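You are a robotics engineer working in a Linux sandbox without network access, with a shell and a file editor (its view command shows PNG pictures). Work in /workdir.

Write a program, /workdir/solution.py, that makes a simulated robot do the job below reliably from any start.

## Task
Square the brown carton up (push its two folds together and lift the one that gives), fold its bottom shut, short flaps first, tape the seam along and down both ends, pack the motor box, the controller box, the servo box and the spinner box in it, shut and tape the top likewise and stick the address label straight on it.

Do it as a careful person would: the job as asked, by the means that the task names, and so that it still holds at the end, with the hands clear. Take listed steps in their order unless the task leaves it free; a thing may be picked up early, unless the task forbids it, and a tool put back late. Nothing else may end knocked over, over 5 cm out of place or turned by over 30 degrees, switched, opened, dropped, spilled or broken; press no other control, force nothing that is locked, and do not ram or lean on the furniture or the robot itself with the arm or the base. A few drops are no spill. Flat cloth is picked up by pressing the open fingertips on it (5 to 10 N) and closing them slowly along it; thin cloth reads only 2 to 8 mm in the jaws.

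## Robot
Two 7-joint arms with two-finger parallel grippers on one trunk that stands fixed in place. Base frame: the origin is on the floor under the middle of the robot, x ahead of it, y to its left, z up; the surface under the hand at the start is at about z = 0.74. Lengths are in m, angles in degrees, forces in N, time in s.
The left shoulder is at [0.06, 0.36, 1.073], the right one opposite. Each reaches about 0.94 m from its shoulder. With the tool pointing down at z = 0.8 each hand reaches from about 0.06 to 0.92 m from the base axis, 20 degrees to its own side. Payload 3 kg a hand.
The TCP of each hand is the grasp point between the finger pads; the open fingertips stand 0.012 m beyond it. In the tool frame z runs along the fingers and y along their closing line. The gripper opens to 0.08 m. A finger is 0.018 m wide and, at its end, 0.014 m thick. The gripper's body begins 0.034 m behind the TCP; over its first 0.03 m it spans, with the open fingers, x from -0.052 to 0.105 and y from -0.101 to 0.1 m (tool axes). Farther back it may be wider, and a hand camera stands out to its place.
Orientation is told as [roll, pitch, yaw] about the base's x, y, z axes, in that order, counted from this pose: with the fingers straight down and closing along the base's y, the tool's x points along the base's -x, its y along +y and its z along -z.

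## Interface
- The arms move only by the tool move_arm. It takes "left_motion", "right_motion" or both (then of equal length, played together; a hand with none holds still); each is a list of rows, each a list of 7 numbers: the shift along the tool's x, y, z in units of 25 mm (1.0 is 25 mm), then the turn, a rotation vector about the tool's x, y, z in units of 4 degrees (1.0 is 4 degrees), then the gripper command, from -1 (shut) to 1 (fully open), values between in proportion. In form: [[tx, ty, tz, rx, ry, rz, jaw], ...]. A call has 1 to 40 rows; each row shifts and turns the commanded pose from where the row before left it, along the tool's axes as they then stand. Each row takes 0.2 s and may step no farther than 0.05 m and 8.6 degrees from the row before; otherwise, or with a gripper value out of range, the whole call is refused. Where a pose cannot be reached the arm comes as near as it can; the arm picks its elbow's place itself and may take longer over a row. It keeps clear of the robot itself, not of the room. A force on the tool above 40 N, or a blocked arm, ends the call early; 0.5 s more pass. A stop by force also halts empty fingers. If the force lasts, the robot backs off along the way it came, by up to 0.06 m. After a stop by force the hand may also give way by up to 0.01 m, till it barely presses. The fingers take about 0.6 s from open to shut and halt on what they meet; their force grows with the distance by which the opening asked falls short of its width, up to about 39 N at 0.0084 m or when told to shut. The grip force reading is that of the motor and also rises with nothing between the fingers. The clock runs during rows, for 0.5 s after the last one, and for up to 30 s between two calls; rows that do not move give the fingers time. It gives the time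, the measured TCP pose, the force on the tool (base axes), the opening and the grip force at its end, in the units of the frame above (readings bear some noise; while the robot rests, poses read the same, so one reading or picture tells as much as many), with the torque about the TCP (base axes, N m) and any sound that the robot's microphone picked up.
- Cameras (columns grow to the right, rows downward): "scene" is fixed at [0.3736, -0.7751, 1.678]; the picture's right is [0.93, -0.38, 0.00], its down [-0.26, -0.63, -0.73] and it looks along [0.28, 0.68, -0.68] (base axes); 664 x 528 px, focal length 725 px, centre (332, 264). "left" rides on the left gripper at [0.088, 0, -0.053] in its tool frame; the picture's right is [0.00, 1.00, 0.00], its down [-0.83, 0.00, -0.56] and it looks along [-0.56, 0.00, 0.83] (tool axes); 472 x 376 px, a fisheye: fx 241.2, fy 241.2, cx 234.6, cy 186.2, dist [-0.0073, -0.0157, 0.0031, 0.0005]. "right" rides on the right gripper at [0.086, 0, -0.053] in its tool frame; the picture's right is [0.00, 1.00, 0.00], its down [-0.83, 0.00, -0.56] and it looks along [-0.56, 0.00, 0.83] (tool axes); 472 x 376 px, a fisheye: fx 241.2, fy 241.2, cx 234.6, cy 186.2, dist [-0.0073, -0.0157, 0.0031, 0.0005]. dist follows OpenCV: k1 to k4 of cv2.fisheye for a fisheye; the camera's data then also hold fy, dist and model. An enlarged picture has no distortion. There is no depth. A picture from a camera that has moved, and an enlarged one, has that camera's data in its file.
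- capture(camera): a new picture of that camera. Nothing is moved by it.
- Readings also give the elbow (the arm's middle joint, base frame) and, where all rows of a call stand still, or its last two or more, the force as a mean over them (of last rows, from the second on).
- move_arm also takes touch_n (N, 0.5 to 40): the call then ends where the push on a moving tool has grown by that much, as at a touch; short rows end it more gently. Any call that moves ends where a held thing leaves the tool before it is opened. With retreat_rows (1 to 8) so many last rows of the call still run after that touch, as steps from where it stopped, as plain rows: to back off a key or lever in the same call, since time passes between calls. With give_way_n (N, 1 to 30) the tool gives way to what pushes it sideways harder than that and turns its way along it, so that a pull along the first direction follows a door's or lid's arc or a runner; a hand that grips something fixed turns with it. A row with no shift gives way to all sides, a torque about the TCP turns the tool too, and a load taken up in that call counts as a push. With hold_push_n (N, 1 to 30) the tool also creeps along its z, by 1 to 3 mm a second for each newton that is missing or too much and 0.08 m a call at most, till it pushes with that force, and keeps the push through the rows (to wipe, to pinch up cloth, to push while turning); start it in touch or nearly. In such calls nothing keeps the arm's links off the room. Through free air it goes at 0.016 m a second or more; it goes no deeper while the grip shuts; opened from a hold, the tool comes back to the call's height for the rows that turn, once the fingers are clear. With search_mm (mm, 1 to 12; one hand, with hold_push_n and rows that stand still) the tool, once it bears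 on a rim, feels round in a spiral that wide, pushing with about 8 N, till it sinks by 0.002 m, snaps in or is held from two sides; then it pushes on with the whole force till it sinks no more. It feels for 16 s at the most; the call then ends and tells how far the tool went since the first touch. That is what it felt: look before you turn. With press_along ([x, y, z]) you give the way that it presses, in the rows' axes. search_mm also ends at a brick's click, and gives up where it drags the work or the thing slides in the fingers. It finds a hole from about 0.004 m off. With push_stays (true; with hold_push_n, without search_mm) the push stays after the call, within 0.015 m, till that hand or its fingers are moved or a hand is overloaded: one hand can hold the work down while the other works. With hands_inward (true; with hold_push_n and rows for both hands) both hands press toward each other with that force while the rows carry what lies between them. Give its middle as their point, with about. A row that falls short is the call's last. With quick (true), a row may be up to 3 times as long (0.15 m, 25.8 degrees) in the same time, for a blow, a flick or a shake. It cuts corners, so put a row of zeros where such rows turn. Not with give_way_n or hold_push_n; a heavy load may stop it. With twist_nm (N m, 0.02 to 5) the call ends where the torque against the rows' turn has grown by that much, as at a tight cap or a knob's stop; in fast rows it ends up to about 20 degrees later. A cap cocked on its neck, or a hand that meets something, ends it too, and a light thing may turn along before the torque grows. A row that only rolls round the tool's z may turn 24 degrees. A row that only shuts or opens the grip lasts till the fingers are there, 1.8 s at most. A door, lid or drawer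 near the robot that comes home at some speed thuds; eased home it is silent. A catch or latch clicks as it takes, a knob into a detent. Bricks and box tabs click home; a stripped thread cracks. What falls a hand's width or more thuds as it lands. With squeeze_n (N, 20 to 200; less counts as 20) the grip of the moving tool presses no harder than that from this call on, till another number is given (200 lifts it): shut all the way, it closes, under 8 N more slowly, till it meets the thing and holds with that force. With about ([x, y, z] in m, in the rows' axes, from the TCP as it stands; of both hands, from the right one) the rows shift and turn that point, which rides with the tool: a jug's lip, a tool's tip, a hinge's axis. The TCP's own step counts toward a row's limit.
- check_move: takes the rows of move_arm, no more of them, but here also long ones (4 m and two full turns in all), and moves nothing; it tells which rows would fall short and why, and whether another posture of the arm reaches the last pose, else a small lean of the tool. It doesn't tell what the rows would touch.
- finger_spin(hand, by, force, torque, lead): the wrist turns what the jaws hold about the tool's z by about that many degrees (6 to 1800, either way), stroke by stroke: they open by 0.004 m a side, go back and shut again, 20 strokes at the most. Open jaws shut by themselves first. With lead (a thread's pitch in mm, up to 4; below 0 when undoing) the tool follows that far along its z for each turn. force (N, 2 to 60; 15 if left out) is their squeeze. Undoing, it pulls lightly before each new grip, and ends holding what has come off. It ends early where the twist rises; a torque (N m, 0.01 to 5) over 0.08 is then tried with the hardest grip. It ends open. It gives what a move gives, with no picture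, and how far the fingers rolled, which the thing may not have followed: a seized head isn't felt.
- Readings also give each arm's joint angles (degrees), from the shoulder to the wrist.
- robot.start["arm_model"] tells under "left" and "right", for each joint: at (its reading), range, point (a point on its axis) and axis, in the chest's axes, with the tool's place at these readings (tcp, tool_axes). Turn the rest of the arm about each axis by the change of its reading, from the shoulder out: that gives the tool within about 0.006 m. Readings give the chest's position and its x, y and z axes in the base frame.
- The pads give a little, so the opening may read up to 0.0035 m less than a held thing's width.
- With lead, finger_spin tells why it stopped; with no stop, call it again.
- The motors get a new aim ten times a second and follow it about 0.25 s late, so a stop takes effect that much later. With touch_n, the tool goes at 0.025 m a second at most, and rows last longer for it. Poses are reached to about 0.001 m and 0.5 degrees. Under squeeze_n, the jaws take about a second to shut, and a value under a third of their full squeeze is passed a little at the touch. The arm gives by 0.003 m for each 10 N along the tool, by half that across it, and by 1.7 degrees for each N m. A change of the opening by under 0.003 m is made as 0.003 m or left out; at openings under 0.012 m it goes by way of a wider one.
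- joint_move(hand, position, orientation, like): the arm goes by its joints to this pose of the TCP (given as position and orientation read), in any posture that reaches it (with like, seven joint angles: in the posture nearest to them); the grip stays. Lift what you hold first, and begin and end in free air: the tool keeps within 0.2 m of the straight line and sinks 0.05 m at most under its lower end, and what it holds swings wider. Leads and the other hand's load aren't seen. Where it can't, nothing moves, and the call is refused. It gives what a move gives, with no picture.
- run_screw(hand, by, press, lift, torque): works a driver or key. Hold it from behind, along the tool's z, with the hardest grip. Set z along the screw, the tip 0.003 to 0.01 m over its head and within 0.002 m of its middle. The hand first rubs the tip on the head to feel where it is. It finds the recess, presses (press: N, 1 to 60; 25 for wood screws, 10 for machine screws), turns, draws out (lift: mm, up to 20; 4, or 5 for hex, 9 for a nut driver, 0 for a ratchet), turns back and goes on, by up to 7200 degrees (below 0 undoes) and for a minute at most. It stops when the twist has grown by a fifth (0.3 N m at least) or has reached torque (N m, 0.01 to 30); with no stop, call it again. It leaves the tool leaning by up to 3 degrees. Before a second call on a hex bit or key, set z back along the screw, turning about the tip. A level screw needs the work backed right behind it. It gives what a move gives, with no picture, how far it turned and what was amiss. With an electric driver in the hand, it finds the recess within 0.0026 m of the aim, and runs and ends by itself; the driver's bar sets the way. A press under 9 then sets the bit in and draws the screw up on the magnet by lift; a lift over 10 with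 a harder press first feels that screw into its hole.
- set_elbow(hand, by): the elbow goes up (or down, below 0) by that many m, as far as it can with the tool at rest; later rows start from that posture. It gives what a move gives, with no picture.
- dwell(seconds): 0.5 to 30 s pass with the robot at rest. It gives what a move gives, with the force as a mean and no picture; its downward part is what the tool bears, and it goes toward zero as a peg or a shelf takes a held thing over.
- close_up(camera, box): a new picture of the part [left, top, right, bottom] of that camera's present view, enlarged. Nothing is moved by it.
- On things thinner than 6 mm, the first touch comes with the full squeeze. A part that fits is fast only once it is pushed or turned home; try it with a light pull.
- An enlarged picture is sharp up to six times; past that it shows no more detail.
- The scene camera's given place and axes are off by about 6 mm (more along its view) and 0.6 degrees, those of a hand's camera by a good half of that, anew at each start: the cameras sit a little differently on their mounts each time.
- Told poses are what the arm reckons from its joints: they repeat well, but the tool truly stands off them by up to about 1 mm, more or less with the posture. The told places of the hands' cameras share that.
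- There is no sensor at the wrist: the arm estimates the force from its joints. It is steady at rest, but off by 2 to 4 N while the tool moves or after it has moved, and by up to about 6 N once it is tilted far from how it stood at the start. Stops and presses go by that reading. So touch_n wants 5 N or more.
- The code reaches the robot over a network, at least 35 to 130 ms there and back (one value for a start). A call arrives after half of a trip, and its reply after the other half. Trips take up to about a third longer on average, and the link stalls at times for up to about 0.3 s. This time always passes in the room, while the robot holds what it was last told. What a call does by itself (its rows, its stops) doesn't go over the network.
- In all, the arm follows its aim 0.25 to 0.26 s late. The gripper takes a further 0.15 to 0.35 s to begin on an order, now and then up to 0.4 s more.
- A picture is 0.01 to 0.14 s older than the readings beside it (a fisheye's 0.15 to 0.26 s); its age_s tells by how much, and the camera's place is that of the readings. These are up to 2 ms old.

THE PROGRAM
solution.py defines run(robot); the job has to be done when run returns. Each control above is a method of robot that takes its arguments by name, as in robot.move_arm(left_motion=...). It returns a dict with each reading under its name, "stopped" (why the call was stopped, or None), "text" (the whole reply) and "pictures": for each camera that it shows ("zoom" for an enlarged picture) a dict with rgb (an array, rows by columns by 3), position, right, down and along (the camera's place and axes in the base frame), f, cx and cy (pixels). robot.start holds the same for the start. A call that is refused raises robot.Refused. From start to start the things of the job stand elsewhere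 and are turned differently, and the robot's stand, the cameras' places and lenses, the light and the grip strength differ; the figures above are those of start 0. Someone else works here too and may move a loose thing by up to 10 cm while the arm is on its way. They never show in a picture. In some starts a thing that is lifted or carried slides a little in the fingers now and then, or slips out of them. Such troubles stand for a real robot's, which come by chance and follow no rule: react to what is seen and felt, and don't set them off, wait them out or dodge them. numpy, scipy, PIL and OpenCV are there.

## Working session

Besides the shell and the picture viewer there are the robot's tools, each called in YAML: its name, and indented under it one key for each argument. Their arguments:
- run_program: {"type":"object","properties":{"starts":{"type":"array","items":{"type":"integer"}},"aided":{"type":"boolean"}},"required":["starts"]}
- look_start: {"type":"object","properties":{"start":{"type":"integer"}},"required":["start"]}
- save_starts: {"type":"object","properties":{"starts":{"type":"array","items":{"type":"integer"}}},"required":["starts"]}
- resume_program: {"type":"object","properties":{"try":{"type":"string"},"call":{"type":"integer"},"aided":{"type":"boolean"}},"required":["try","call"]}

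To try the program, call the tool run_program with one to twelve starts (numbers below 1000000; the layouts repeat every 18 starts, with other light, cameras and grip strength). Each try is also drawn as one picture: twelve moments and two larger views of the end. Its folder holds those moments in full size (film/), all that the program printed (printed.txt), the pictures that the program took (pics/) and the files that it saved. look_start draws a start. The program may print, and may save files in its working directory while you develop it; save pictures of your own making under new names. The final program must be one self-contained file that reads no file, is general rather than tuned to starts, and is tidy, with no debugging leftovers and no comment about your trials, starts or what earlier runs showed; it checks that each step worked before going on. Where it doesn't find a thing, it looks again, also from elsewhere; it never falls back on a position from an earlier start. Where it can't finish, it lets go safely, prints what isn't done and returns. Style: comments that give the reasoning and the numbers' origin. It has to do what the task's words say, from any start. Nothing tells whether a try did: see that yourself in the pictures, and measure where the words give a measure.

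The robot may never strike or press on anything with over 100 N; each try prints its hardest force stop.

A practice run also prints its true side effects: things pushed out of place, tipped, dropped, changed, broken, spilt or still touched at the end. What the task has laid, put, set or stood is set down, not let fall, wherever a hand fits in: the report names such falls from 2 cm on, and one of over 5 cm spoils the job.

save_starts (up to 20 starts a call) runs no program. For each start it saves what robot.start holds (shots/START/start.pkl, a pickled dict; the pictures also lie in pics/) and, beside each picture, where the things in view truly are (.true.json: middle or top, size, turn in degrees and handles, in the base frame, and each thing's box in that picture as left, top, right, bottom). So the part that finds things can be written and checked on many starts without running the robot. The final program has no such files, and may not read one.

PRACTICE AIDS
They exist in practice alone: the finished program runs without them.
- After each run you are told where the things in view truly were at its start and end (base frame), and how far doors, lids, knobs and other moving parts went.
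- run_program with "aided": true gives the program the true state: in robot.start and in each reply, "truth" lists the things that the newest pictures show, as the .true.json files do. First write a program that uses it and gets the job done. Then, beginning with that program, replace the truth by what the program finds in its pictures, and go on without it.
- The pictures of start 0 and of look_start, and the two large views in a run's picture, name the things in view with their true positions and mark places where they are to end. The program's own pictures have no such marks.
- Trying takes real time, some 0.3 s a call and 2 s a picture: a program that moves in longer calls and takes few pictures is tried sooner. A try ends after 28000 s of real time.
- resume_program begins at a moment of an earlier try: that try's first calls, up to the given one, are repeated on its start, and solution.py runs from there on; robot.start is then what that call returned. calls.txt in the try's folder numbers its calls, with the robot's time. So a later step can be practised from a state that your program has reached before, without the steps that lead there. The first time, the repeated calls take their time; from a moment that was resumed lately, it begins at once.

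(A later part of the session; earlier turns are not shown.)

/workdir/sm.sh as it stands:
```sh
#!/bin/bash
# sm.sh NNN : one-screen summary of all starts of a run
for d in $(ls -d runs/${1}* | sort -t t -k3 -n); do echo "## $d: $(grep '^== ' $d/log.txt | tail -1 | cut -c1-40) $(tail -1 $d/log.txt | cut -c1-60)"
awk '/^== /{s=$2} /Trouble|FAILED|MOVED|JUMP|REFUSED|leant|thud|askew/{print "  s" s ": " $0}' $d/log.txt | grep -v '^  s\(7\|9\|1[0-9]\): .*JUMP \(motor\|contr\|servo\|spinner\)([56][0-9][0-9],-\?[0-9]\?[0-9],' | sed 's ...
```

run_program:
  starts: [43,44,46,50,51,52,53,42,41,45]
  aided: true

```text
start 43: the program ran to its end; ended at 1621 s after 1010 calls; force stops 7, the hardest at 59 N; side effects: parcel marker was pushed out of place; parcel gun is still touched; picture: runs/096_start43/film.png
truly, at the start (base frame, m): motor box middle [0.69, 0.205, 0.759], turned -90.0 degrees; brown carton inside top [0.62, 0.046, 0.818], turned -170.0 degrees; controller box middle [0.503, 0.197, 0.752], turned -101.0 degrees; servo box middle [0.79, 0.185, 0.755], turned -85.0 degrees; spinner box middle [0.775, 0.322, 0.76], turned 117.0 degrees; address label middle [0.881, 0.314, 0.815], turned -71.0 degrees; brown carton back top flap middle [0.496, -0.107, 0.751], turned to 0.0 degrees (shut 90.0, open 0.0); brown carton right top flap middle [0.46, -0.109, 0.744], turned to -0.0 degrees (shut 90.0, open 0.0); brown carton back wall middle [0.48, -0.022, 0.751], turned to 178.0 degrees (shut 90.0, open 0.0); brown carton right wall middle [0.445, -0.028, 0.744], turned to 2.0 degrees (shut 90.0, open 0.0); brown carton front top flap middle [0.643, -0.08, 0.742], turned to 0.0 degrees (shut 90.0, open 0.0); brown carton left top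 flap middle [0.677, -0.07, 0.748], turned to 0.0 degrees (shut 90.0, open 0.0); brown carton back bottom flap middle [0.465, 0.063, 0.751], turned to 0.0 degrees (shut 90.0, open 0.0); brown carton left wall middle [0.662, 0.011, 0.748], turned to 2.0 degrees (shut 90.0, open 0.0); brown carton right bottom flap middle [0.431, 0.053, 0.744], turned to -0.0 degrees (shut 90.0, open 0.0); brown carton front bottom flap middle [0.612, 0.09, 0.742], turned to 0.0 degrees (shut 90.0, open 0.0)
truly, at the end (base frame, m): brown carton middle [0.535, -0.09, 0.79], turned 164.0 degrees; motor box middle [0.563, 0.013, 0.763], turned 164.0 degrees; brown carton inside top [0.557, -0.016, 0.748], turned 164.0 degrees; controller box middle [0.562, 0.01, 0.794], turned -15.0 degrees; servo box middle [0.541, -0.064, 0.759], turned -106.0 degrees; spinner box middle [0.543, -0.064, 0.794], turned -15.0 degrees; address label middle [0.881, 0.314, 0.815], turned -71.0 degrees; red tape gun middle [0.506, -0.313, 0.994], turned -1.0 degrees; brown carton front top flap middle [0.541, -0.071, 0.871], turned to 31.7 degrees (shut 90.0, open 0.0); brown carton back top flap middle [0.566, 0.038, 0.869], turned to 35.3 degrees (shut 90.0, open 0.0); brown carton right top flap middle [0.483, 0.007, 0.828], turned to 99.5 degrees (shut 90.0, open 0.0); brown carton back wall middle [0.572, 0.059, 0.79], turned to 92.6 degrees (shut 90.0, open 0.0); brown carton left top flap middle [0.624, -0.037, 0.828], turned to 100.0 degrees (shut 90.0, open 0.0); brown carton right wall middle [0.446, 0.016, 0.79], turned to 87.4 degrees (shut 90.0, open 0.0)
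truly, parts that move: brown carton back top flap turns from 90 (shut) to 0 (open) degrees: 0 at the start, -138.5 to 90.6 on the way, 35.3 at the end; brown carton right top flap turns from 90 (shut) to 0 (open) degrees: -0 at the start, -0 to 171.2 on the way, 99.5 at the end; brown carton back wall turns from 90 (shut) to 0 (open) degrees: 178 at the start, 45 to 178 on the way, 92.6 at the end; brown carton right wall turns from 90 (shut) to 0 (open) degrees: 2 at the start, 2 to 135 on the way, 87.4 at the end; brown carton front top flap turns from 90 (shut) to 0 (open) degrees: 0 at the start, -138.5 to 90.6 on the way, 31.7 at the end; brown carton left top flap turns from 90 (shut) to 0 (open) degrees: 0 at the start, 0 to 172 on the way, 100 at the end; brown carton back bottom flap turns from 90 (shut) to 0 (open) degrees: 0 at the start, 0 to 90.7 on the way, 90 at the end; brown carton left wall turns from 90 (shut) to 0 (open) degrees: 2 at the start, 2 to 135 on the way, 87.4 at the end

start 44: the program ran to its end; ended at 1115 s after 719 calls; force stops 0; side effects: none; picture: runs/096_start44/film.png
truly, at the start (base frame, m): brown carton middle [0.654, 0.02, 0.742], turned -85.0 degrees; motor box middle [0.651, 0.214, 0.759], turned -144.0 degrees; brown carton inside top [0.612, 0.017, 0.818], turned -85.0 degrees; controller box middle [0.634, 0.334, 0.752], turned 117.0 degrees; servo box middle [0.609, 0.429, 0.755], turned 112.0 degrees; spinner box middle [0.778, 0.22, 0.76], turned 163.0 degrees; address label middle [0.782, 0.378, 0.815], turned -103.0 degrees; label feeder middle [0.819, 0.369, 0.777], turned -103.0 degrees; brown carton front bottom flap middle [0.568, 0.013, 0.742], turned to 0.0 degrees (shut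 90.0, open 0.0); brown carton left bottom flap middle [0.569, 0.049, 0.748], turned to 0.0 degrees (shut 90.0, open 0.0); brown carton back bottom flap middle [0.58, -0.136, 0.751], turned to 0.0 degrees (shut 90.0, open 0.0); brown carton right bottom flap middle [0.587, -0.171, 0.744], turned to -0.0 degrees (shut 90.0, open 0.0); brown carton left wall middle [0.651, 0.055, 0.748], turned to 2.0 degrees (shut 90.0, open 0.0); brown carton back wall middle [0.666, -0.129, 0.751], turned to 178.0 degrees (shut 90.0, open 0.0)
truly, at the end (base frame, m): brown carton middle [0.601, -0.068, 0.79], turned -179.0 degrees; motor box middle [0.596, 0.04, 0.762], turned 1.0 degrees; controller box middle [0.597, 0.035, 0.793], turned -179.0 degrees; servo box middle [0.599, -0.042, 0.758], turned -89.0 degrees; spinner box middle [0.599, -0.044, 0.793], turned -180.0 degrees; address label middle [0.599, 0.049, 0.84], turned -89.0 degrees; red tape gun middle [0.604, -0.31, 0.769], turned -2.0 degrees; brown carton back top flap middle [0.593, 0.047, 0.838], turned to 90.5 degrees (shut 90.0, open 0.0); brown carton back wall middle [0.592, 0.085, 0.79], turned to 92.3 degrees (shut 90.0, open 0.0); brown carton front top flap middle [0.6, -0.03, 0.838], turned to 90.5 degrees (shut 90.0, open 0.0); brown carton right top flap middle [0.522, 0.008, 0.828], turned to 99.7 degrees (shut 90.0, open 0.0)
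truly, parts that move: brown carton front bottom flap turns from 90 (shut) to 0 (open) degrees: 0 at the start, 0 to 90.7 on the way, 90 at the end; brown carton left bottom flap turns from 90 (shut) to 0 (open) degrees: 0 at the start, 0 to 172 on the way, 96.2 at the end; brown carton back bottom flap turns from 90 (shut) to 0 (open) degrees: 0 at the start, -0.3 to 90.7 on the way, 90 at the end; brown carton right bottom flap turns from 90 (shut) to 0 (open) degrees: -0 at the start, -0 to 172 on the way, 96.1 at the end; brown carton left wall turns from 90 (shut) to 0 (open) degrees: 2 at the start, 2 to 135 on the way, 87.7 at the end; brown carton back wall turns from 90 (shut) to 0 (open) degrees: 178 at the start, 45 to 178 on the way, 92.3 at the end; brown carton right top flap turns from 90 (shut) to 0 (open) degrees: -0 at the start, -0 to 172 on the way, 99.7 at the end; brown carton back top flap turns from 90 (shut) to 0 (open) degrees: 0 at the start, -137.3 to 90.6 on the way, 90.5 at the end

start 46: the program ran to its end; ended at 1242 s after 805 calls; force stops 0; side effects: none; picture: runs/096_start46/film.png
truly, at the start (base frame, m): motor box middle [0.611, 0.221, 0.759], turned -107.0 degrees; brown carton inside top [0.636, 0.031, 0.818], turned -176.0 degrees; controller box middle [0.599, 0.335, 0.752], turned 40.0 degrees; servo box middle [0.8, 0.154, 0.755], turned -154.0 degrees; spinner box middle [0.782, 0.277, 0.76], turned 1.0 degrees; address label middle [0.86, 0.276, 0.815], turned -88.0 degrees; brown carton back top flap middle [0.496, -0.108, 0.751], turned to 0.0 degrees (shut 90.0, open 0.0); brown carton front top flap middle [0.645, -0.097, 0.742], turned to 0.0 degrees (shut 90.0, open 0.0); red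 tape gun middle [0.63, -0.302, 0.769], turned -2.0 degrees; brown carton right top flap middle [0.46, -0.107, 0.744], turned to -0.0 degrees (shut 90.0, open 0.0); brown carton left top flap middle [0.68, -0.091, 0.748], turned to 0.0 degrees (shut 90.0, open 0.0); brown carton back wall middle [0.49, -0.022, 0.751], turned to 178.0 degrees (shut 90.0, open 0.0); brown carton left wall middle [0.674, -0.009, 0.748], turned to 2.0 degrees (shut 90.0, open 0.0); brown carton back bottom flap middle [0.483, 0.064, 0.751], turned to 0.0 degrees (shut 90.0, open 0.0); brown carton front bottom flap middle [0.633, 0.075, 0.742], turned to 0.0 degrees (shut 90.0, open 0.0); brown carton left bottom flap middle [0.668, 0.073, 0.748], turned to 0.0 degrees (shut 90.0, open 0.0)
truly, at the end (base frame, m): brown carton middle [0.611, -0.077, 0.79], turned 179.0 degrees; motor box middle [0.61, 0.026, 0.762], turned -1.0 degrees; controller box middle [0.61, 0.025, 0.793], turned 179.0 degrees; servo box middle [0.609, -0.051, 0.758], turned -91.0 degrees; spinner box middle [0.61, -0.052, 0.793], turned -1.0 degrees; address label middle [0.605, 0.039, 0.84], turned -91.0 degrees; red tape gun middle [0.631, -0.301, 0.769], turned -1.0 degrees; brown carton back top flap middle [0.607, 0.038, 0.838], turned to 90.5 degrees (shut 90.0, open 0.0); brown carton front top flap middle [0.611, -0.039, 0.838], turned to 90.5 degrees (shut 90.0, open 0.0); brown carton back wall middle [0.607, 0.076, 0.79], turned to 92.6 degrees (shut 90.0, open 0.0); brown carton right top flap middle [0.535, 0.003, 0.828], turned to 99.0 degrees (shut 90.0, open 0.0)
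truly, parts that move: brown carton back top flap turns from 90 (shut) to 0 (open) degrees: 0 at the start, -138.2 to 90.6 on the way, 90.5 at the end; brown carton front top flap turns from 90 (shut) to 0 (open) degrees: 0 at the start, -136.4 to 90.6 on the way, 90.5 at the end; brown carton right top flap turns from 90 (shut) to 0 (open) degrees: -0 at the start, -0 to 171 on the way, 99 at the end; brown carton left top flap turns from 90 (shut) to 0 (open) degrees: 0 at the start, 0 to 172 on the way, 99.4 at the end; brown carton back wall turns from 90 (shut) to 0 (open) degrees: 178 at the start, 45 to 178 on the way, 92.6 at the end; brown carton left wall turns from 90 (shut) to 0 (open) degrees: 2 at the start, 2 to 135 on the way, 87.4 at the end; brown carton back bottom flap turns from 90 (shut) to 0 (open) degrees: 0 at the start, -0.4 to 90.6 on the way, 90 at the end; brown carton front bottom flap turns from 90 (shut) to 0 (open) degrees: 0 at the start, 0 to 90.6 on the way, 90 at the end

start 50: the program ran to its end; ended at 2078 s after 1361 calls; force stops 0; side effects: none; picture: runs/096_start50/film.png
truly, at the start (base frame, m): brown carton middle [0.672, 0.077, 0.742], turned -86.0 degrees; motor box middle [0.55, 0.272, 0.759], turned 37.0 degrees; brown carton inside top [0.63, 0.074, 0.818], turned -86.0 degrees; controller box middle [0.723, 0.495, 0.752], turned 178.0 degrees; servo box middle [0.719, 0.271, 0.755], turned -77.0 degrees; spinner box middle [0.611, 0.389, 0.76], turned 150.0 degrees; address label middle [0.822, 0.368, 0.815], turned -100.0 degrees; brown carton back bottom flap middle [0.596, -0.078, 0.751], turned to 0.0 degrees (shut 90.0, open 0.0); brown carton back wall middle [0.682, -0.072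, 0.751], turned to 178.0 degrees (shut 90.0, open 0.0); brown carton back top flap middle [0.768, -0.067, 0.751], turned to 0.0 degrees (shut 90.0, open 0.0); brown carton front bottom flap middle [0.586, 0.071, 0.742], turned to 0.0 degrees (shut 90.0, open 0.0); brown carton left bottom flap middle [0.587, 0.106, 0.748], turned to 0.0 degrees (shut 90.0, open 0.0); red tape gun middle [0.738, -0.27, 0.769], turned 0.0 degrees; brown carton left wall middle [0.669, 0.112, 0.748], turned to 2.0 degrees (shut 90.0, open 0.0); brown carton front top flap middle [0.758, 0.083, 0.742], turned to 0.0 degrees (shut 90.0, open 0.0); brown carton left top flap middle [0.752, 0.118, 0.748], turned to 0.0 degrees (shut 90.0, open 0.0)
truly, at the end (base frame, m): brown carton middle [0.587, -0.075, 0.79], turned 178.0 degrees; motor box middle [0.589, 0.032, 0.763], turned 178.0 degrees; controller box middle [0.589, 0.027, 0.794], turned 179.0 degrees; servo box middle [0.587, -0.049, 0.758], turned 88.0 degrees; spinner box middle [0.587, -0.048, 0.793], turned -93.0 degrees; address label middle [0.822, 0.368, 0.815], turned -100.0 degrees; brown carton back top flap middle [0.587, 0.041, 0.838], turned to 90.6 degrees (shut 90.0, open 0.0); brown carton front top flap middle [0.589, -0.037, 0.838], turned to 90.4 degrees (shut 90.0, open 0.0); brown carton back wall middle [0.589, 0.079, 0.79], turned to 91.8 degrees (shut 90.0, open 0.0); brown carton right top flap middle [0.514, 0.006, 0.828], turned to 98.7 degrees (shut 90.0, open 0.0); brown carton right wall middle [0.476, 0.007, 0.79], turned to 88.2 degrees (shut 90.0, open 0.0)
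truly, parts that move: brown carton back bottom flap turns from 90 (shut) to 0 (open) degrees: 0 at the start, -0.2 to 90.7 on the way, 90 at the end; brown carton back wall turns from 90 (shut) to 0 (open) degrees: 178 at the start, 45 to 178 on the way, 91.8 at the end; brown carton back top flap turns from 90 (shut) to 0 (open) degrees: 0 at the start, -136.9 to 90.6 on the way, 90.6 at the end; brown carton front bottom flap turns from 90 (shut) to 0 (open) degrees: 0 at the start, 0 to 90.7 on the way, 90 at the end; brown carton left bottom flap turns from 90 (shut) to 0 (open) degrees: 0 at the start, 0 to 172 on the way, 95.7 at the end; brown carton left wall turns from 90 (shut) to 0 (open) degrees: 2 at the start, 2 to 135 on the way, 88.2 at the end; brown carton front top flap turns from 90 (shut) to 0 (open) degrees: 0 at the start, -139.7 to 90.6 on the way, 90.4 at the end; brown carton left top flap turns from 90 (shut) to 0 (open) degrees: 0 at the start, 0 to 169.9 on the way, 98.5 at the end

start 51: the program ran to its end; ended at 1444 s after 970 calls; force stops 1, the hardest at 40 N; side effects: none; picture: runs/096_start51/film.png
truly, at the start (base frame, m): brown carton middle [0.557, -0.014, 0.742], turned -97.0 degrees; motor box middle [0.553, 0.176, 0.759], turned 133.0 degrees; brown carton inside top [0.515, -0.009, 0.818], turned -97.0 degrees; controller box middle [0.615, 0.366, 0.752], turned 172.0 degrees; servo box middle [0.74, 0.171, 0.755], turned 126.0 degrees; spinner box middle [0.753, 0.278, 0.76], turned 90.0 degrees; address label middle [0.868, 0.314, 0.815], turned -92.0 degrees; brown carton back wall middle [0.538, -0.163, 0.751], turned to 178.0 degrees (shut 90.0, open 0.0); brown carton back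 bottom flap middle [0.452, -0.152, 0.751], turned to 0.0 degrees (shut 90.0, open 0.0); brown carton right wall middle [0.534, -0.198, 0.744], turned to 2.0 degrees (shut 90.0, open 0.0); brown carton right bottom flap middle [0.452, -0.187, 0.744], turned to -0.0 degrees (shut 90.0, open 0.0); brown carton back top flap middle [0.624, -0.174, 0.751], turned to 0.0 degrees (shut 90.0, open 0.0); brown carton front bottom flap middle [0.471, -0.003, 0.742], turned to 0.0 degrees (shut 90.0, open 0.0); brown carton left wall middle [0.561, 0.021, 0.748], turned to 2.0 degrees (shut 90.0, open 0.0); brown carton left bottom flap middle [0.48, 0.031, 0.748], turned to 0.0 degrees (shut 90.0, open 0.0); brown carton front top flap middle [0.643, -0.025, 0.742], turned to 0.0 degrees (shut 90.0, open 0.0)
truly, at the end (base frame, m): brown carton middle [0.589, -0.097, 0.79], turned 173.0 degrees; address label middle [0.677, 0.069, 0.781], turned -7.0 degrees; red tape gun middle [0.642, -0.407, 0.769], turned 36.0 degrees; brown carton front top flap middle [0.593, -0.059, 0.838], turned to 90.5 degrees (shut 90.0, open 0.0); brown carton right top flap middle [0.521, -0.01, 0.829], turned to 98.3 degrees (shut 90.0, open 0.0); brown carton back top flap middle [0.596, 0.019, 0.838], turned to 90.5 degrees (shut 90.0, open 0.0); brown carton back wall middle [0.6, 0.057, 0.79], turned to 92.6 degrees (shut 90.0, open 0.0); brown carton right wall middle [0.483, -0.007, 0.79], turned to 87.4 degrees (shut 90.0, open 0.0)
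truly, parts that move: brown carton back wall turns from 90 (shut) to 0 (open) degrees: 178 at the start, 45 to 178 on the way, 92.6 at the end; brown carton back bottom flap turns from 90 (shut) to 0 (open) degrees: 0 at the start, -0.3 to 90.6 on the way, 90 at the end; brown carton right wall turns from 90 (shut) to 0 (open) degrees: 2 at the start, 2 to 135 on the way, 87.4 at the end; brown carton right bottom flap turns from 90 (shut) to 0 (open) degrees: -0 at the start, -0 to 172 on the way, 96.6 at the end; brown carton back top flap turns from 90 (shut) to 0 (open) degrees: 0 at the start, -137.7 to 90.5 on the way, 90.5 at the end; brown carton front bottom flap turns from 90 (shut) to 0 (open) degrees: 0 at the start, 0 to 90.6 on the way, 90 at the end; brown carton left wall turns from 90 (shut) to 0 (open) degrees: 2 at the start, 2 to 135 on the way, 87.4 at the end; brown carton left bottom flap turns from 90 (shut) to 0 (open) degrees: 0 at the start, 0 to 172 on the way, 96.1 at the end

start 52: the program ran to its end; ended at 1022 s after 651 calls; force stops 0; side effects: none; picture: runs/096_start52/film.png
truly, at the start (base frame, m): brown carton middle [0.699, -0.028, 0.742], turned -81.0 degrees; motor box middle [0.685, 0.172, 0.759], turned -168.0 degrees; brown carton inside top [0.658, -0.035, 0.818], turned -81.0 degrees; controller box middle [0.633, 0.344, 0.752], turned -90.0 degrees; servo box middle [0.788, 0.208, 0.755], turned -105.0 degrees; spinner box middle [0.863, 0.402, 0.76], turned 163.0 degrees; address label middle [0.934, 0.237, 0.815], turned -65.0 degrees; brown carton back bottom flap middle [0.639, -0.19, 0.751], turned to 0.0 degrees (shut 90.0, open 0.0); brown carton back wall middle [0.724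, -0.176, 0.751], turned to 178.0 degrees (shut 90.0, open 0.0); brown carton right bottom flap middle [0.648, -0.224, 0.744], turned to -0.0 degrees (shut 90.0, open 0.0); brown carton right wall middle [0.73, -0.211, 0.744], turned to 2.0 degrees (shut 90.0, open 0.0); brown carton back top flap middle [0.809, -0.162, 0.751], turned to 0.0 degrees (shut 90.0, open 0.0); brown carton right top flap middle [0.811, -0.197, 0.744], turned to -0.0 degrees (shut 90.0, open 0.0); brown carton front bottom flap middle [0.614, -0.042, 0.742], turned to 0.0 degrees (shut 90.0, open 0.0); brown carton left bottom flap middle [0.612, -0.007, 0.748], turned to 0.0 degrees (shut 90.0, open 0.0); brown carton left wall middle [0.694, 0.007, 0.748], turned to 2.0 degrees (shut 90.0, open 0.0)
truly, at the end (base frame, m): brown carton middle [0.61, -0.108, 0.79], turned 173.0 degrees; motor box middle [0.622, -0.004, 0.762], turned -8.0 degrees; controller box middle [0.623, -0.004, 0.793], turned -7.0 degrees; servo box middle [0.612, -0.081, 0.758], turned 83.0 degrees; spinner box middle [0.613, -0.08, 0.793], turned -8.0 degrees; address label middle [0.625, 0.008, 0.84], turned -97.0 degrees; brown carton front top flap middle [0.615, -0.07, 0.838], turned to 90.5 degrees (shut 90.0, open 0.0); brown carton right top flap middle [0.544, -0.021, 0.829], turned to 97.8 degrees (shut 90.0, open 0.0); brown carton right wall middle [0.506, -0.018, 0.79], turned to 88.1 degrees (shut 90.0, open 0.0); brown carton back top flap middle [0.62, 0.007, 0.838], turned to 90.5 degrees (shut 90.0, open 0.0)
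truly, parts that move: brown carton back bottom flap turns from 90 (shut) to 0 (open) degrees: 0 at the start, 0 to 90.7 on the way, 90 at the end; brown carton back wall turns from 90 (shut) to 0 (open) degrees: 178 at the start, 45 to 178 on the way, 91.9 at the end; brown carton right bottom flap turns from 90 (shut) to 0 (open) degrees: -0 at the start, -0 to 172 on the way, 96.3 at the end; brown carton right wall turns from 90 (shut) to 0 (open) degrees: 2 at the start, 2 to 135 on the way, 88.1 at the end; brown carton back top flap turns from 90 (shut) to 0 (open) degrees: 0 at the start, -137.7 to 90.6 on the way, 90.5 at the end; brown carton right top flap turns from 90 (shut) to 0 (open) degrees: -0 at the start, -0 to 169.5 on the way, 97.8 at the end; brown carton front bottom flap turns from 90 (shut) to 0 (open) degrees: 0 at the start, 0 to 90.7 on the way, 90 at the end; brown carton left bottom flap turns from 90 (shut) to 0 (open) degrees: 0 at the start, 0 to 170.4 on the way, 94.7 at the end

start 53: the program ran to its end; ended at 1146 s after 742 calls; force stops 0; side effects: none; picture: runs/096_start53/film.png
truly, at the start (base frame, m): brown carton middle [0.593, 0.048, 0.742], turned -72.0 degrees; motor box middle [0.538, 0.244, 0.759], turned -178.0 degrees; brown carton inside top [0.553, 0.035, 0.818], turned -72.0 degrees; controller box middle [0.749, 0.261, 0.752], turned 102.0 degrees; servo box middle [0.483, 0.365, 0.755], turned 113.0 degrees; spinner box middle [0.701, 0.409, 0.76], turned 132.0 degrees; address label middle [0.87, 0.296, 0.815], turned -60.0 degrees; brown carton front bottom flap middle [0.511, 0.021, 0.742], turned to 0.0 degrees (shut 90.0, open 0.0); brown carton back bottom flap middle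 [0.558, -0.122, 0.751], turned to 0.0 degrees (shut 90.0, open 0.0); brown carton left bottom flap middle [0.503, 0.055, 0.748], turned to 0.0 degrees (shut 90.0, open 0.0); brown carton right bottom flap middle [0.572, -0.154, 0.744], turned to -0.0 degrees (shut 90.0, open 0.0); brown carton back wall middle [0.64, -0.095, 0.751], turned to 178.0 degrees (shut 90.0, open 0.0); brown carton left wall middle [0.582, 0.081, 0.748], turned to 2.0 degrees (shut 90.0, open 0.0); brown carton right wall middle [0.651, -0.128, 0.744], turned to 2.0 degrees (shut 90.0, open 0.0); brown carton front top flap middle [0.675, 0.075, 0.742], turned to 0.0 degrees (shut 90.0, open 0.0); brown carton back top flap middle [0.722, -0.067, 0.751], turned to 0.0 degrees (shut 90.0, open 0.0)
truly, at the end (base frame, m): brown carton middle [0.595, -0.035, 0.79], turned -178.0 degrees; motor box middle [0.59, 0.074, 0.762], turned 2.0 degrees; controller box middle [0.59, 0.069, 0.793], turned 2.0 degrees; servo box middle [0.59, -0.008, 0.758], turned -88.0 degrees; spinner box middle [0.591, -0.01, 0.793], turned -178.0 degrees; address label middle [0.592, 0.084, 0.84], turned -88.0 degrees; brown carton back top flap middle [0.587, 0.08, 0.838], turned to 90.4 degrees (shut 90.0, open 0.0); brown carton back wall middle [0.586, 0.119, 0.79], turned to 91.6 degrees (shut 90.0, open 0.0); brown carton right top flap middle [0.517, 0.04, 0.829], turned to 98.4 degrees (shut 90.0, open 0.0); brown carton right wall middle [0.479, 0.038, 0.79], turned to 88.4 degrees (shut 90.0, open 0.0); red tape gun middle [0.695, -0.351, 0.769], turned -6.0 degrees; brown carton front top flap middle [0.594, 0.003, 0.838], turned to 90.5 degrees (shut 90.0, open 0.0); brown carton left top flap middle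 [0.665, 0.044, 0.828], turned to 98.6 degrees (shut 90.0, open 0.0)
truly, parts that move: brown carton front bottom flap turns from 90 (shut) to 0 (open) degrees: 0 at the start, 0 to 90.8 on the way, 90 at the end; brown carton back bottom flap turns from 90 (shut) to 0 (open) degrees: 0 at the start, -0.2 to 90.8 on the way, 90 at the end; brown carton left bottom flap turns from 90 (shut) to 0 (open) degrees: 0 at the start, 0 to 172 on the way, 96.1 at the end; brown carton right bottom flap turns from 90 (shut) to 0 (open) degrees: -0 at the start, -0 to 172 on the way, 96.3 at the end; brown carton back wall turns from 90 (shut) to 0 (open) degrees: 178 at the start, 45 to 178 on the way, 91.6 at the end; brown carton left wall turns from 90 (shut) to 0 (open) degrees: 2 at the start, 2 to 135 on the way, 88.4 at the end; brown carton right wall turns from 90 (shut) to 0 (open) degrees: 2 at the start, 2 to 135 on the way, 88.4 at the end; brown carton front top flap turns from 90 (shut) to 0 (open) degrees: 0 at the start, -138 to 90.7 on the way, 90.5 at the end

start 42: the program ran to its end; ended at 1186 s after 729 calls; force stops 1, the hardest at 44 N; side effects: none; picture: runs/096_start42/film.png
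truly, at the start (base frame, m): motor box middle [0.636, 0.189, 0.759], turned 162.0 degrees; brown carton inside top [0.687, -0.015, 0.818], turned -151.0 degrees; controller box middle [0.635, 0.364, 0.752], turned 169.0 degrees; servo box middle [0.807, 0.161, 0.755], turned -153.0 degrees; spinner box middle [0.72, 0.227, 0.76], turned 134.0 degrees; address label middle [0.867, 0.337, 0.815], turned -109.0 degrees; brown carton back wall middle [0.575, -0.124, 0.751], turned to 178.0 degrees (shut 90.0, open 0.0); brown carton right wall middle [0.544, -0.141, 0.744], turned to 2.0 degrees (shut 90.0, open 0.0); brown carton back bottom flap middle [0.534, -0.048, 0.751], turned to 0.0 degrees (shut 90.0, open 0.0); brown carton right bottom flap middle [0.505, -0.069, 0.744], turned to -0.0 degrees (shut 90.0, open 0.0); brown carton back top flap middle [0.617, -0.2, 0.751], turned to 0.0 degrees (shut 90.0, open 0.0); brown carton right top flap middle [0.584, -0.213, 0.744], turned to -0.0 degrees (shut 90.0, open 0.0); brown carton front bottom flap middle [0.666, 0.024, 0.742], turned to 0.0 degrees (shut 90.0, open 0.0); brown carton front top flap middle [0.748, -0.128, 0.742], turned to 0.0 degrees (shut 90.0, open 0.0); brown carton left wall middle [0.738, -0.035, 0.748], turned to 2.0 degrees (shut 90.0, open 0.0); brown carton left bottom flap middle [0.698, 0.037, 0.748], turned to 0.0 degrees (shut 90.0, open 0.0)
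truly, at the end (base frame, m): brown carton middle [0.613, -0.095, 0.79], turned 176.0 degrees; motor box middle [0.615, 0.013, 0.762], turned -3.0 degrees; controller box middle [0.615, 0.007, 0.793], turned 178.0 degrees; servo box middle [0.611, -0.068, 0.758], turned 86.0 degrees; spinner box middle [0.612, -0.068, 0.793], turned 177.0 degrees; address label middle [0.619, 0.023, 0.84], turned -93.0 degrees; brown carton front top flap middle [0.616, -0.057, 0.838], turned to 90.4 degrees (shut 90.0, open 0.0); brown carton right top flap middle [0.541, -0.012, 0.828], turned to 98.7 degrees (shut 90.0, open 0.0); brown carton back top flap middle [0.614, 0.02, 0.838], turned to 90.5 degrees (shut 90.0, open 0.0); brown carton back wall middle [0.616, 0.059, 0.79], turned to 92.6 degrees (shut 90.0, open 0.0); brown carton right wall middle [0.503, -0.011, 0.79], turned to 87.4 degrees (shut 90.0, open 0.0)
truly, parts that move: brown carton back wall turns from 90 (shut) to 0 (open) degrees: 178 at the start, 45 to 178 on the way, 92.6 at the end; brown carton right wall turns from 90 (shut) to 0 (open) degrees: 2 at the start, 2 to 135 on the way, 87.4 at the end; brown carton back bottom flap turns from 90 (shut) to 0 (open) degrees: 0 at the start, -0.2 to 90.6 on the way, 90 at the end; brown carton right bottom flap turns from 90 (shut) to 0 (open) degrees: -0 at the start, -0 to 172 on the way, 96.6 at the end; brown carton back top flap turns from 90 (shut) to 0 (open) degrees: 0 at the start, -135.5 to 90.6 on the way, 90.5 at the end; brown carton right top flap turns from 90 (shut) to 0 (open) degrees: -0 at the start, -0 to 170.4 on the way, 98.7 at the end; brown carton front bottom flap turns from 90 (shut) to 0 (open) degrees: 0 at the start, 0 to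 90.6 on the way, 90 at the end; brown carton front top flap turns from 90 (shut) to 0 (open) degrees: 0 at the start, -138.7 to 90.6 on the way, 90.4 at the end

start 41: the program ran to its end; ended at 1268 s after 768 calls; force stops 1, the hardest at 41 N; side effects: none; picture: runs/096_start41/film.png
truly, at the start (base frame, m): brown carton middle [0.598, -0.01, 0.742], turned -94.0 degrees; motor box middle [0.652, 0.223, 0.759], turned -98.0 degrees; brown carton inside top [0.556, -0.007, 0.818], turned -94.0 degrees; controller box middle [0.585, 0.351, 0.752], turned 89.0 degrees; servo box middle [0.74, 0.32, 0.755], turned -107.0 degrees; spinner box middle [0.9, 0.407, 0.76], turned -39.0 degrees; address label middle [0.865, 0.241, 0.815], turned -90.0 degrees; brown carton back wall middle [0.586, -0.16, 0.751], turned to 178.0 degrees (shut 90.0, open 0.0); brown carton back top flap middle [0.673, -0.166, 0.751], turned to 0.0 degrees (shut 90.0, open 0.0); brown carton right wall middle [0.584, -0.195, 0.744], turned to 2.0 degrees (shut 90.0, open 0.0); brown carton right top flap middle [0.666, -0.201, 0.744], turned to -0.0 degrees (shut 90.0, open 0.0); brown carton back bottom flap middle [0.5, -0.153, 0.751], turned to 0.0 degrees (shut 90.0, open 0.0); brown carton right bottom flap middle [0.502, -0.189, 0.744], turned to -0.0 degrees (shut 90.0, open 0.0); brown carton front top flap middle [0.684, -0.017, 0.742], turned to 0.0 degrees (shut 90.0, open 0.0); brown carton left wall middle [0.6, 0.025, 0.748], turned to 2.0 degrees (shut 90.0, open 0.0); brown carton left top flap middle [0.683, 0.019, 0.748], turned to 0.0 degrees (shut 90.0, open 0.0)
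truly, at the end (base frame, m): brown carton middle [0.617, -0.068, 0.79], turned -180.0 degrees; motor box middle [0.614, 0.038, 0.762], turned 1.0 degrees; controller box middle [0.615, 0.036, 0.793], turned -180.0 degrees; servo box middle [0.615, -0.042, 0.758], turned -90.0 degrees; spinner box middle [0.616, -0.037, 0.793], turned -179.0 degrees; address label middle [0.615, 0.052, 0.84], turned -90.0 degrees; brown carton back top flap middle [0.61, 0.048, 0.838], turned to 90.5 degrees (shut 90.0, open 0.0); brown carton back wall middle [0.61, 0.086, 0.79], turned to 92.6 degrees (shut 90.0, open 0.0); brown carton right top flap middle [0.54, 0.01, 0.827], turned to 100.0 degrees (shut 90.0, open 0.0); brown carton front top flap middle [0.617, -0.03, 0.838], turned to 90.5 degrees (shut 90.0, open 0.0); brown carton right wall middle [0.502, 0.009, 0.79], turned to 87.4 degrees (shut 90.0, open 0.0)
truly, parts that move: brown carton back wall turns from 90 (shut) to 0 (open) degrees: 178 at the start, 45 to 178 on the way, 92.6 at the end; brown carton back top flap turns from 90 (shut) to 0 (open) degrees: 0 at the start, -138.6 to 90.6 on the way, 90.5 at the end; brown carton right wall turns from 90 (shut) to 0 (open) degrees: 2 at the start, 2 to 135 on the way, 87.4 at the end; brown carton right top flap turns from 90 (shut) to 0 (open) degrees: -0 at the start, -0 to 172 on the way, 100 at the end; brown carton back bottom flap turns from 90 (shut) to 0 (open) degrees: 0 at the start, -0.2 to 90.6 on the way, 90 at the end; brown carton right bottom flap turns from 90 (shut) to 0 (open) degrees: -0 at the start, -0 to 172 on the way, 96.7 at the end; brown carton front top flap turns from 90 (shut) to 0 (open) degrees: 0 at the start, -140 to 90.6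 on the way, 90.5 at the end; brown carton left wall turns from 90 (shut) to 0 (open) degrees: 2 at the start, 2 to 135 on the way, 87.4 at the end

start 45: the program ran to its end; ended at 1174 s after 775 calls; force stops 0; side effects: none; picture: runs/096_start45/film.png
truly, at the start (base frame, m): motor box middle [0.817, 0.448, 0.759], turned 75.0 degrees; brown carton inside top [0.587, 0.026, 0.818], turned -92.0 degrees; controller box middle [0.644, 0.225, 0.752], turned -69.0 degrees; servo box middle [0.678, 0.417, 0.755], turned -117.0 degrees; spinner box middle [0.756, 0.274, 0.76], turned 7.0 degrees; address label middle [0.906, 0.37, 0.815], turned -89.0 degrees; brown carton back bottom flap middle [0.537, -0.122, 0.751], turned to 0.0 degrees (shut 90.0, open 0.0); brown carton front bottom flap middle [0.542, 0.028, 0.742], turned to 0.0 degrees (shut 90.0, open 0.0); brown carton left bottom flap middle [0.548, 0.063, 0.748], turned to 0.0 degrees (shut 90.0, open 0.0); brown carton right bottom flap middle [0.539, -0.157, 0.744], turned to -0.0 degrees (shut 90.0, open 0.0); brown carton back wall middle [0.623, -0.125, 0.751], turned to 178.0 degrees (shut 90.0, open 0.0); brown carton left wall middle [0.63, 0.059, 0.748], turned to 2.0 degrees (shut 90.0, open 0.0); brown carton right wall middle [0.621, -0.161, 0.744], turned to 2.0 degrees (shut 90.0, open 0.0); brown carton back top flap middle [0.709, -0.129, 0.751], turned to 0.0 degrees (shut 90.0, open 0.0); brown carton left top flap middle [0.713, 0.056, 0.748], turned to 0.0 degrees (shut 90.0, open 0.0); brown carton front top flap middle [0.715, 0.021, 0.742], turned to 0.0 degrees (shut 90.0, open 0.0)
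truly, at the end (base frame, m): brown carton middle [0.614, -0.066, 0.79], turned -179.0 degrees; motor box middle [0.612, 0.04, 0.762], turned 1.0 degrees; controller box middle [0.611, 0.037, 0.793], turned -179.0 degrees; servo box middle [0.613, -0.039, 0.758], turned 91.0 degrees; spinner box middle [0.613, -0.04, 0.793], turned 91.0 degrees; address label middle [0.613, 0.051, 0.84], turned -89.0 degrees; brown carton back top flap middle [0.607, 0.049, 0.838], turned to 90.5 degrees (shut 90.0, open 0.0); brown carton back wall middle [0.606, 0.087, 0.79], turned to 92.1 degrees (shut 90.0, open 0.0); brown carton right top flap middle [0.536, 0.01, 0.829], turned to 98.3 degrees (shut 90.0, open 0.0); brown carton front top flap middle [0.613, -0.028, 0.838], turned to 90.5 degrees (shut 90.0, open 0.0); red tape gun middle [0.705, -0.317, 0.769], turned 28.0 degrees; brown carton right wall middle [0.498, 0.009, 0.79], turned to 87.9 degrees (shut 90.0, open 0.0)
truly, parts that move: brown carton back bottom flap turns from 90 (shut) to 0 (open) degrees: 0 at the start, -0.3 to 90.7 on the way, 90 at the end; brown carton front bottom flap turns from 90 (shut) to 0 (open) degrees: 0 at the start, 0 to 90.7 on the way, 90 at the end; brown carton left bottom flap turns from 90 (shut) to 0 (open) degrees: 0 at the start, 0 to 171.8 on the way, 95.5 at the end; brown carton right bottom flap turns from 90 (shut) to 0 (open) degrees: -0 at the start, -0 to 172 on the way, 96.3 at the end; brown carton back wall turns from 90 (shut) to 0 (open) degrees: 178 at the start, 45 to 178 on the way, 92.1 at the end; brown carton left wall turns from 90 (shut) to 0 (open) degrees: 2 at the start, 2 to 135 on the way, 87.9 at the end; brown carton right wall turns from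 90 (shut) to 0 (open) degrees: 2 at the start, 2 to 135 on the way, 87.9 at the end; brown carton back top flap turns from 90 (shut) to 0 (open) degrees: 0 at the start, -137.3 to 90.6 on the way, 90.5 at the end
```

```bash
cd /workdir; N=10 ./sm.sh 096
```

```text
## runs/096_start41: == 20 take the hands clear (after call 7 END 768 1268.3 real 686
  s14: Trouble:  15 (left hand): the force on the tool passed its limit at 41 N (the readings are from after the stop)
## runs/096_start42: == 20 take the hands clear (after call 7 END 729 1186.2 real 2122
  s11: MOVED? left blue
  s11: Trouble: the servo box has been moved.
  s14: Trouble:  15 (left hand): the force on the tool passed its limit at 44 N (the readings are from after the stop)
## runs/096_start43: == 16 tape the top (after call 931, t=14 END 1010 1620.7 real 869
  s6: [284]m R 750,-13,1087 F2,1,-3 w22  | fb=90 JUMP gun(775,-19,929,y-7,t90)
  s6: [285]m R 782,-15,1111 F4,-0,-0 w22  |  JUMP gun(791,-20,951,y180,t90)
  s6: Trouble: the right hand feels nothing where it should press.
  s6: [298]m R 782,-15,1210 F2,0,-0 w22  |  JUMP gun(791,-20,1049,y-179,t90)
  s6: [300]j R 791,-103,1051 F-1,2,-1 w22  |  JUMP gun(870,-132,911,y-23,t77)
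  s6: [301]j R 772,-255,956 F0,-0,0 w22  |  JUMP gun(906,-282,868,y-16,t46)
  s6: [302]j R 714,-417,916 F-1,-1,1 w22  |  JUMP gun(856,-392,839,y3,t31)
  s6: [304]m R 715,-415,791 F-1,0,0 w22  |  JUMP gun(875,-392,781,y2,t5)
  s6: [305]m R 715,-416,766 F-1,1,3 w22 STOP  14 (right hand): the force on the tool changed by as much as was asked|  JUMP gun(875,-393,769,y2,t0)
  s6: Trouble:  6 (right hand): the force on the tool passed its limit at 40 N (the readings are from after the stop)
## runs/096_start44: == 20 take the hands clear (after call 7 END 719 1115.4 real 1967
  s1: [95] joint_move REFUSED it found no way there; nothing moved
  s11: MOVED? left blue
  s11: Trouble: the servo box has been moved.
## runs/096_start45: == 20 take the hands clear (after call 7 END 775 1174.3 real 2147
  s6: [241]m R 676,-354,890 F-2,1,-2 w0 STOP  7 (right hand): the held thing left the tool|  JUMP gun(694,-346,769,y26,t0)
  s6: Trouble:  7 (right hand): the held thing left the tool
  s11: [459]m L 686,431,851 F-0,-0,-1 w43 STOP  5 (left hand): the held thing left the tool|  JUMP servo(691,441,755,y-109,t0)
  s11: Trouble:  5 (left hand): the held thing left the tool
  s11: MOVED? left blue
  s11: Trouble: the servo box has been moved.
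## runs/096_start46: == 20 take the hands clear (after call 8 END 805 1241.7 real 2159
  s6: [333]j R 586,-285,930 F0,0,-0 w0 STOP stopped (right hand): the held thing left the tool|  gun(655,-288,769,y10,t0)
  s6: Trouble: stopped (right hand): the held thing left the tool
  s12: MOVED? left red
  s12: Trouble: the spinner box has been moved.
  s12: [538]m L 778,275,924 F-1,2,1 w15 STOP  8 (left hand): the held thing left the tool|  JUMP spinner(734,289,760,y74,t0)
  s12: Trouble:  8 (left hand): the held thing left the tool
## runs/096_start50: == 16 tape the top (after call 720, t=11 END 1361 2078.3 real 1181
  s6: Trouble: there is no tape on the far end.
  s16: Trouble: there is no tape on the far end.
  s16: FAILED Trouble('6 attempts have failed') 
## runs/096_start51: == 18 stick the label on (after call 668 END 970 1443.8 real 761
  s4: Trouble:  10 (left hand): the force on the tool passed its limit at 40 N (the readings are from after the stop)
  s6: [257]m R 620,-448,898 F0,-0,-0 w0 STOP  7 (right hand): the held thing left the tool|  JUMP gun(648,-463,769,y33,t0)
  s6: Trouble:  7 (right hand): the held thing left the tool
  s18: [693]j L 643,83,968 F1,1,-0 w0 STOP stopped (left hand): the held thing left the tool|  JUMP label(678,73,784,y-16,t68)
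  s18: Trouble: stopped (left hand): the held thing left the tool
  s18: Trouble: the label is not in the fingers.
  s18: Trouble: the label is not to be found.
  s18: FAILED Trouble('6 attempts have failed') 
## runs/096_start52: == 20 take the hands clear (after call 6 END 651 1021.9 real 564
## runs/096_start53: == 20 take the hands clear (after call 7 END 742 1146.0 real 670
  s18: Trouble: the label is not on the carton.
```

```bash
cd /workdir && wc -l src/*.py && ls runs | tail -15 && cat go.sh lg.sh sm.sh build.sh
```

```text
   146 src/1_geometry.py
   388 src/2_arms.py
   249 src/3_sight.py
   585 src/4_eyes.py
   273 src/5_strokes.py
   950 src/6_job.py
    90 src/dev.py
  2681 total
091_start24
092_start24
093_start24
094_start17
095_start17
096_start41
096_start42
096_start43
096_start44
096_start45
096_start46
096_start50
096_start51
096_start52
096_start53
#!/bin/bash
# go.sh STOP [run-prefix step] : dev build that runs up to step STOP, optionally from the saved state before a step of a run
cd /workdir
if [ -n "$2" ]; then d=$(ls -d runs/${2}* | tail -1); f=$d/state_$(printf %02d $3).b64; R="'$(cat $f)'"
python3 -c "
import pickle,zlib,base64; print('resume', '$(basename $d)', 'call', pickle.loads(zlib.decompress(base64.b64decode(open('$f').read())))['n'])"; else R=None; fi
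(echo "STOP=$1; RESUME=$R; TRIES=${TRIES:-6}"; cat devrun.py) > /tmp/extra.py; ./build.sh /tmp/extra.py
#!/bin/bash
# lg.sh RUN : terse log
grep -v '^  \[[0-9]*\][jdm].*| [a-z=0-9 -]*$' $(ls -d runs/$1* | tail -1)/log.txt | grep -v '^  \[[0-9]*\]j\|^carton\|changed by as much' | sed 's/; the commanded pose[^|]*//; s/ q[-0-9,]* / /' | cut -c1-${W:-130}
#!/bin/bash
# sm.sh NNN : one-screen summary of all starts of a run
for d in $(ls -d runs/${1}* | sort -t t -k3 -n); do echo "## $d: $(grep '^== ' $d/log.txt | tail -1 | cut -c1-40) $(tail -1 $d/log.txt | cut -c1-60)"
awk '/^== /{s=$2} /Trouble|FAILED|MOVED|JUMP|REFUSED|leant|thud|askew/{print "  s" s ": " $0}' $d/log.txt | grep -v '^  s\(7\|9\|1[0-9]\): .*JUMP \(motor\|contr\|servo\|spinner\)([56][0-9][0-9],-\?[0-9]\?[0-9],' | sed 's/; the commanded pose[^|]*//; s/ q[-0-9,]* / /; s/stopped in row//' | cut -c1-${W:-150} | awk '!seen[$0]++' | head -${N:-6}; done
#!/bin/bash
# build.sh [extra.py] : dev build (src parts + dev hooks + extra); build.sh final : the plain file
cd /workdir
if [ "$1" = final ]; then cat src/[0-9]*.py | grep -v "# DEV$" > solution.py; else cat src/[0-9]*.py src/dev.py $1 > solution.py; fi
python3 -m py_compile solution.py
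```

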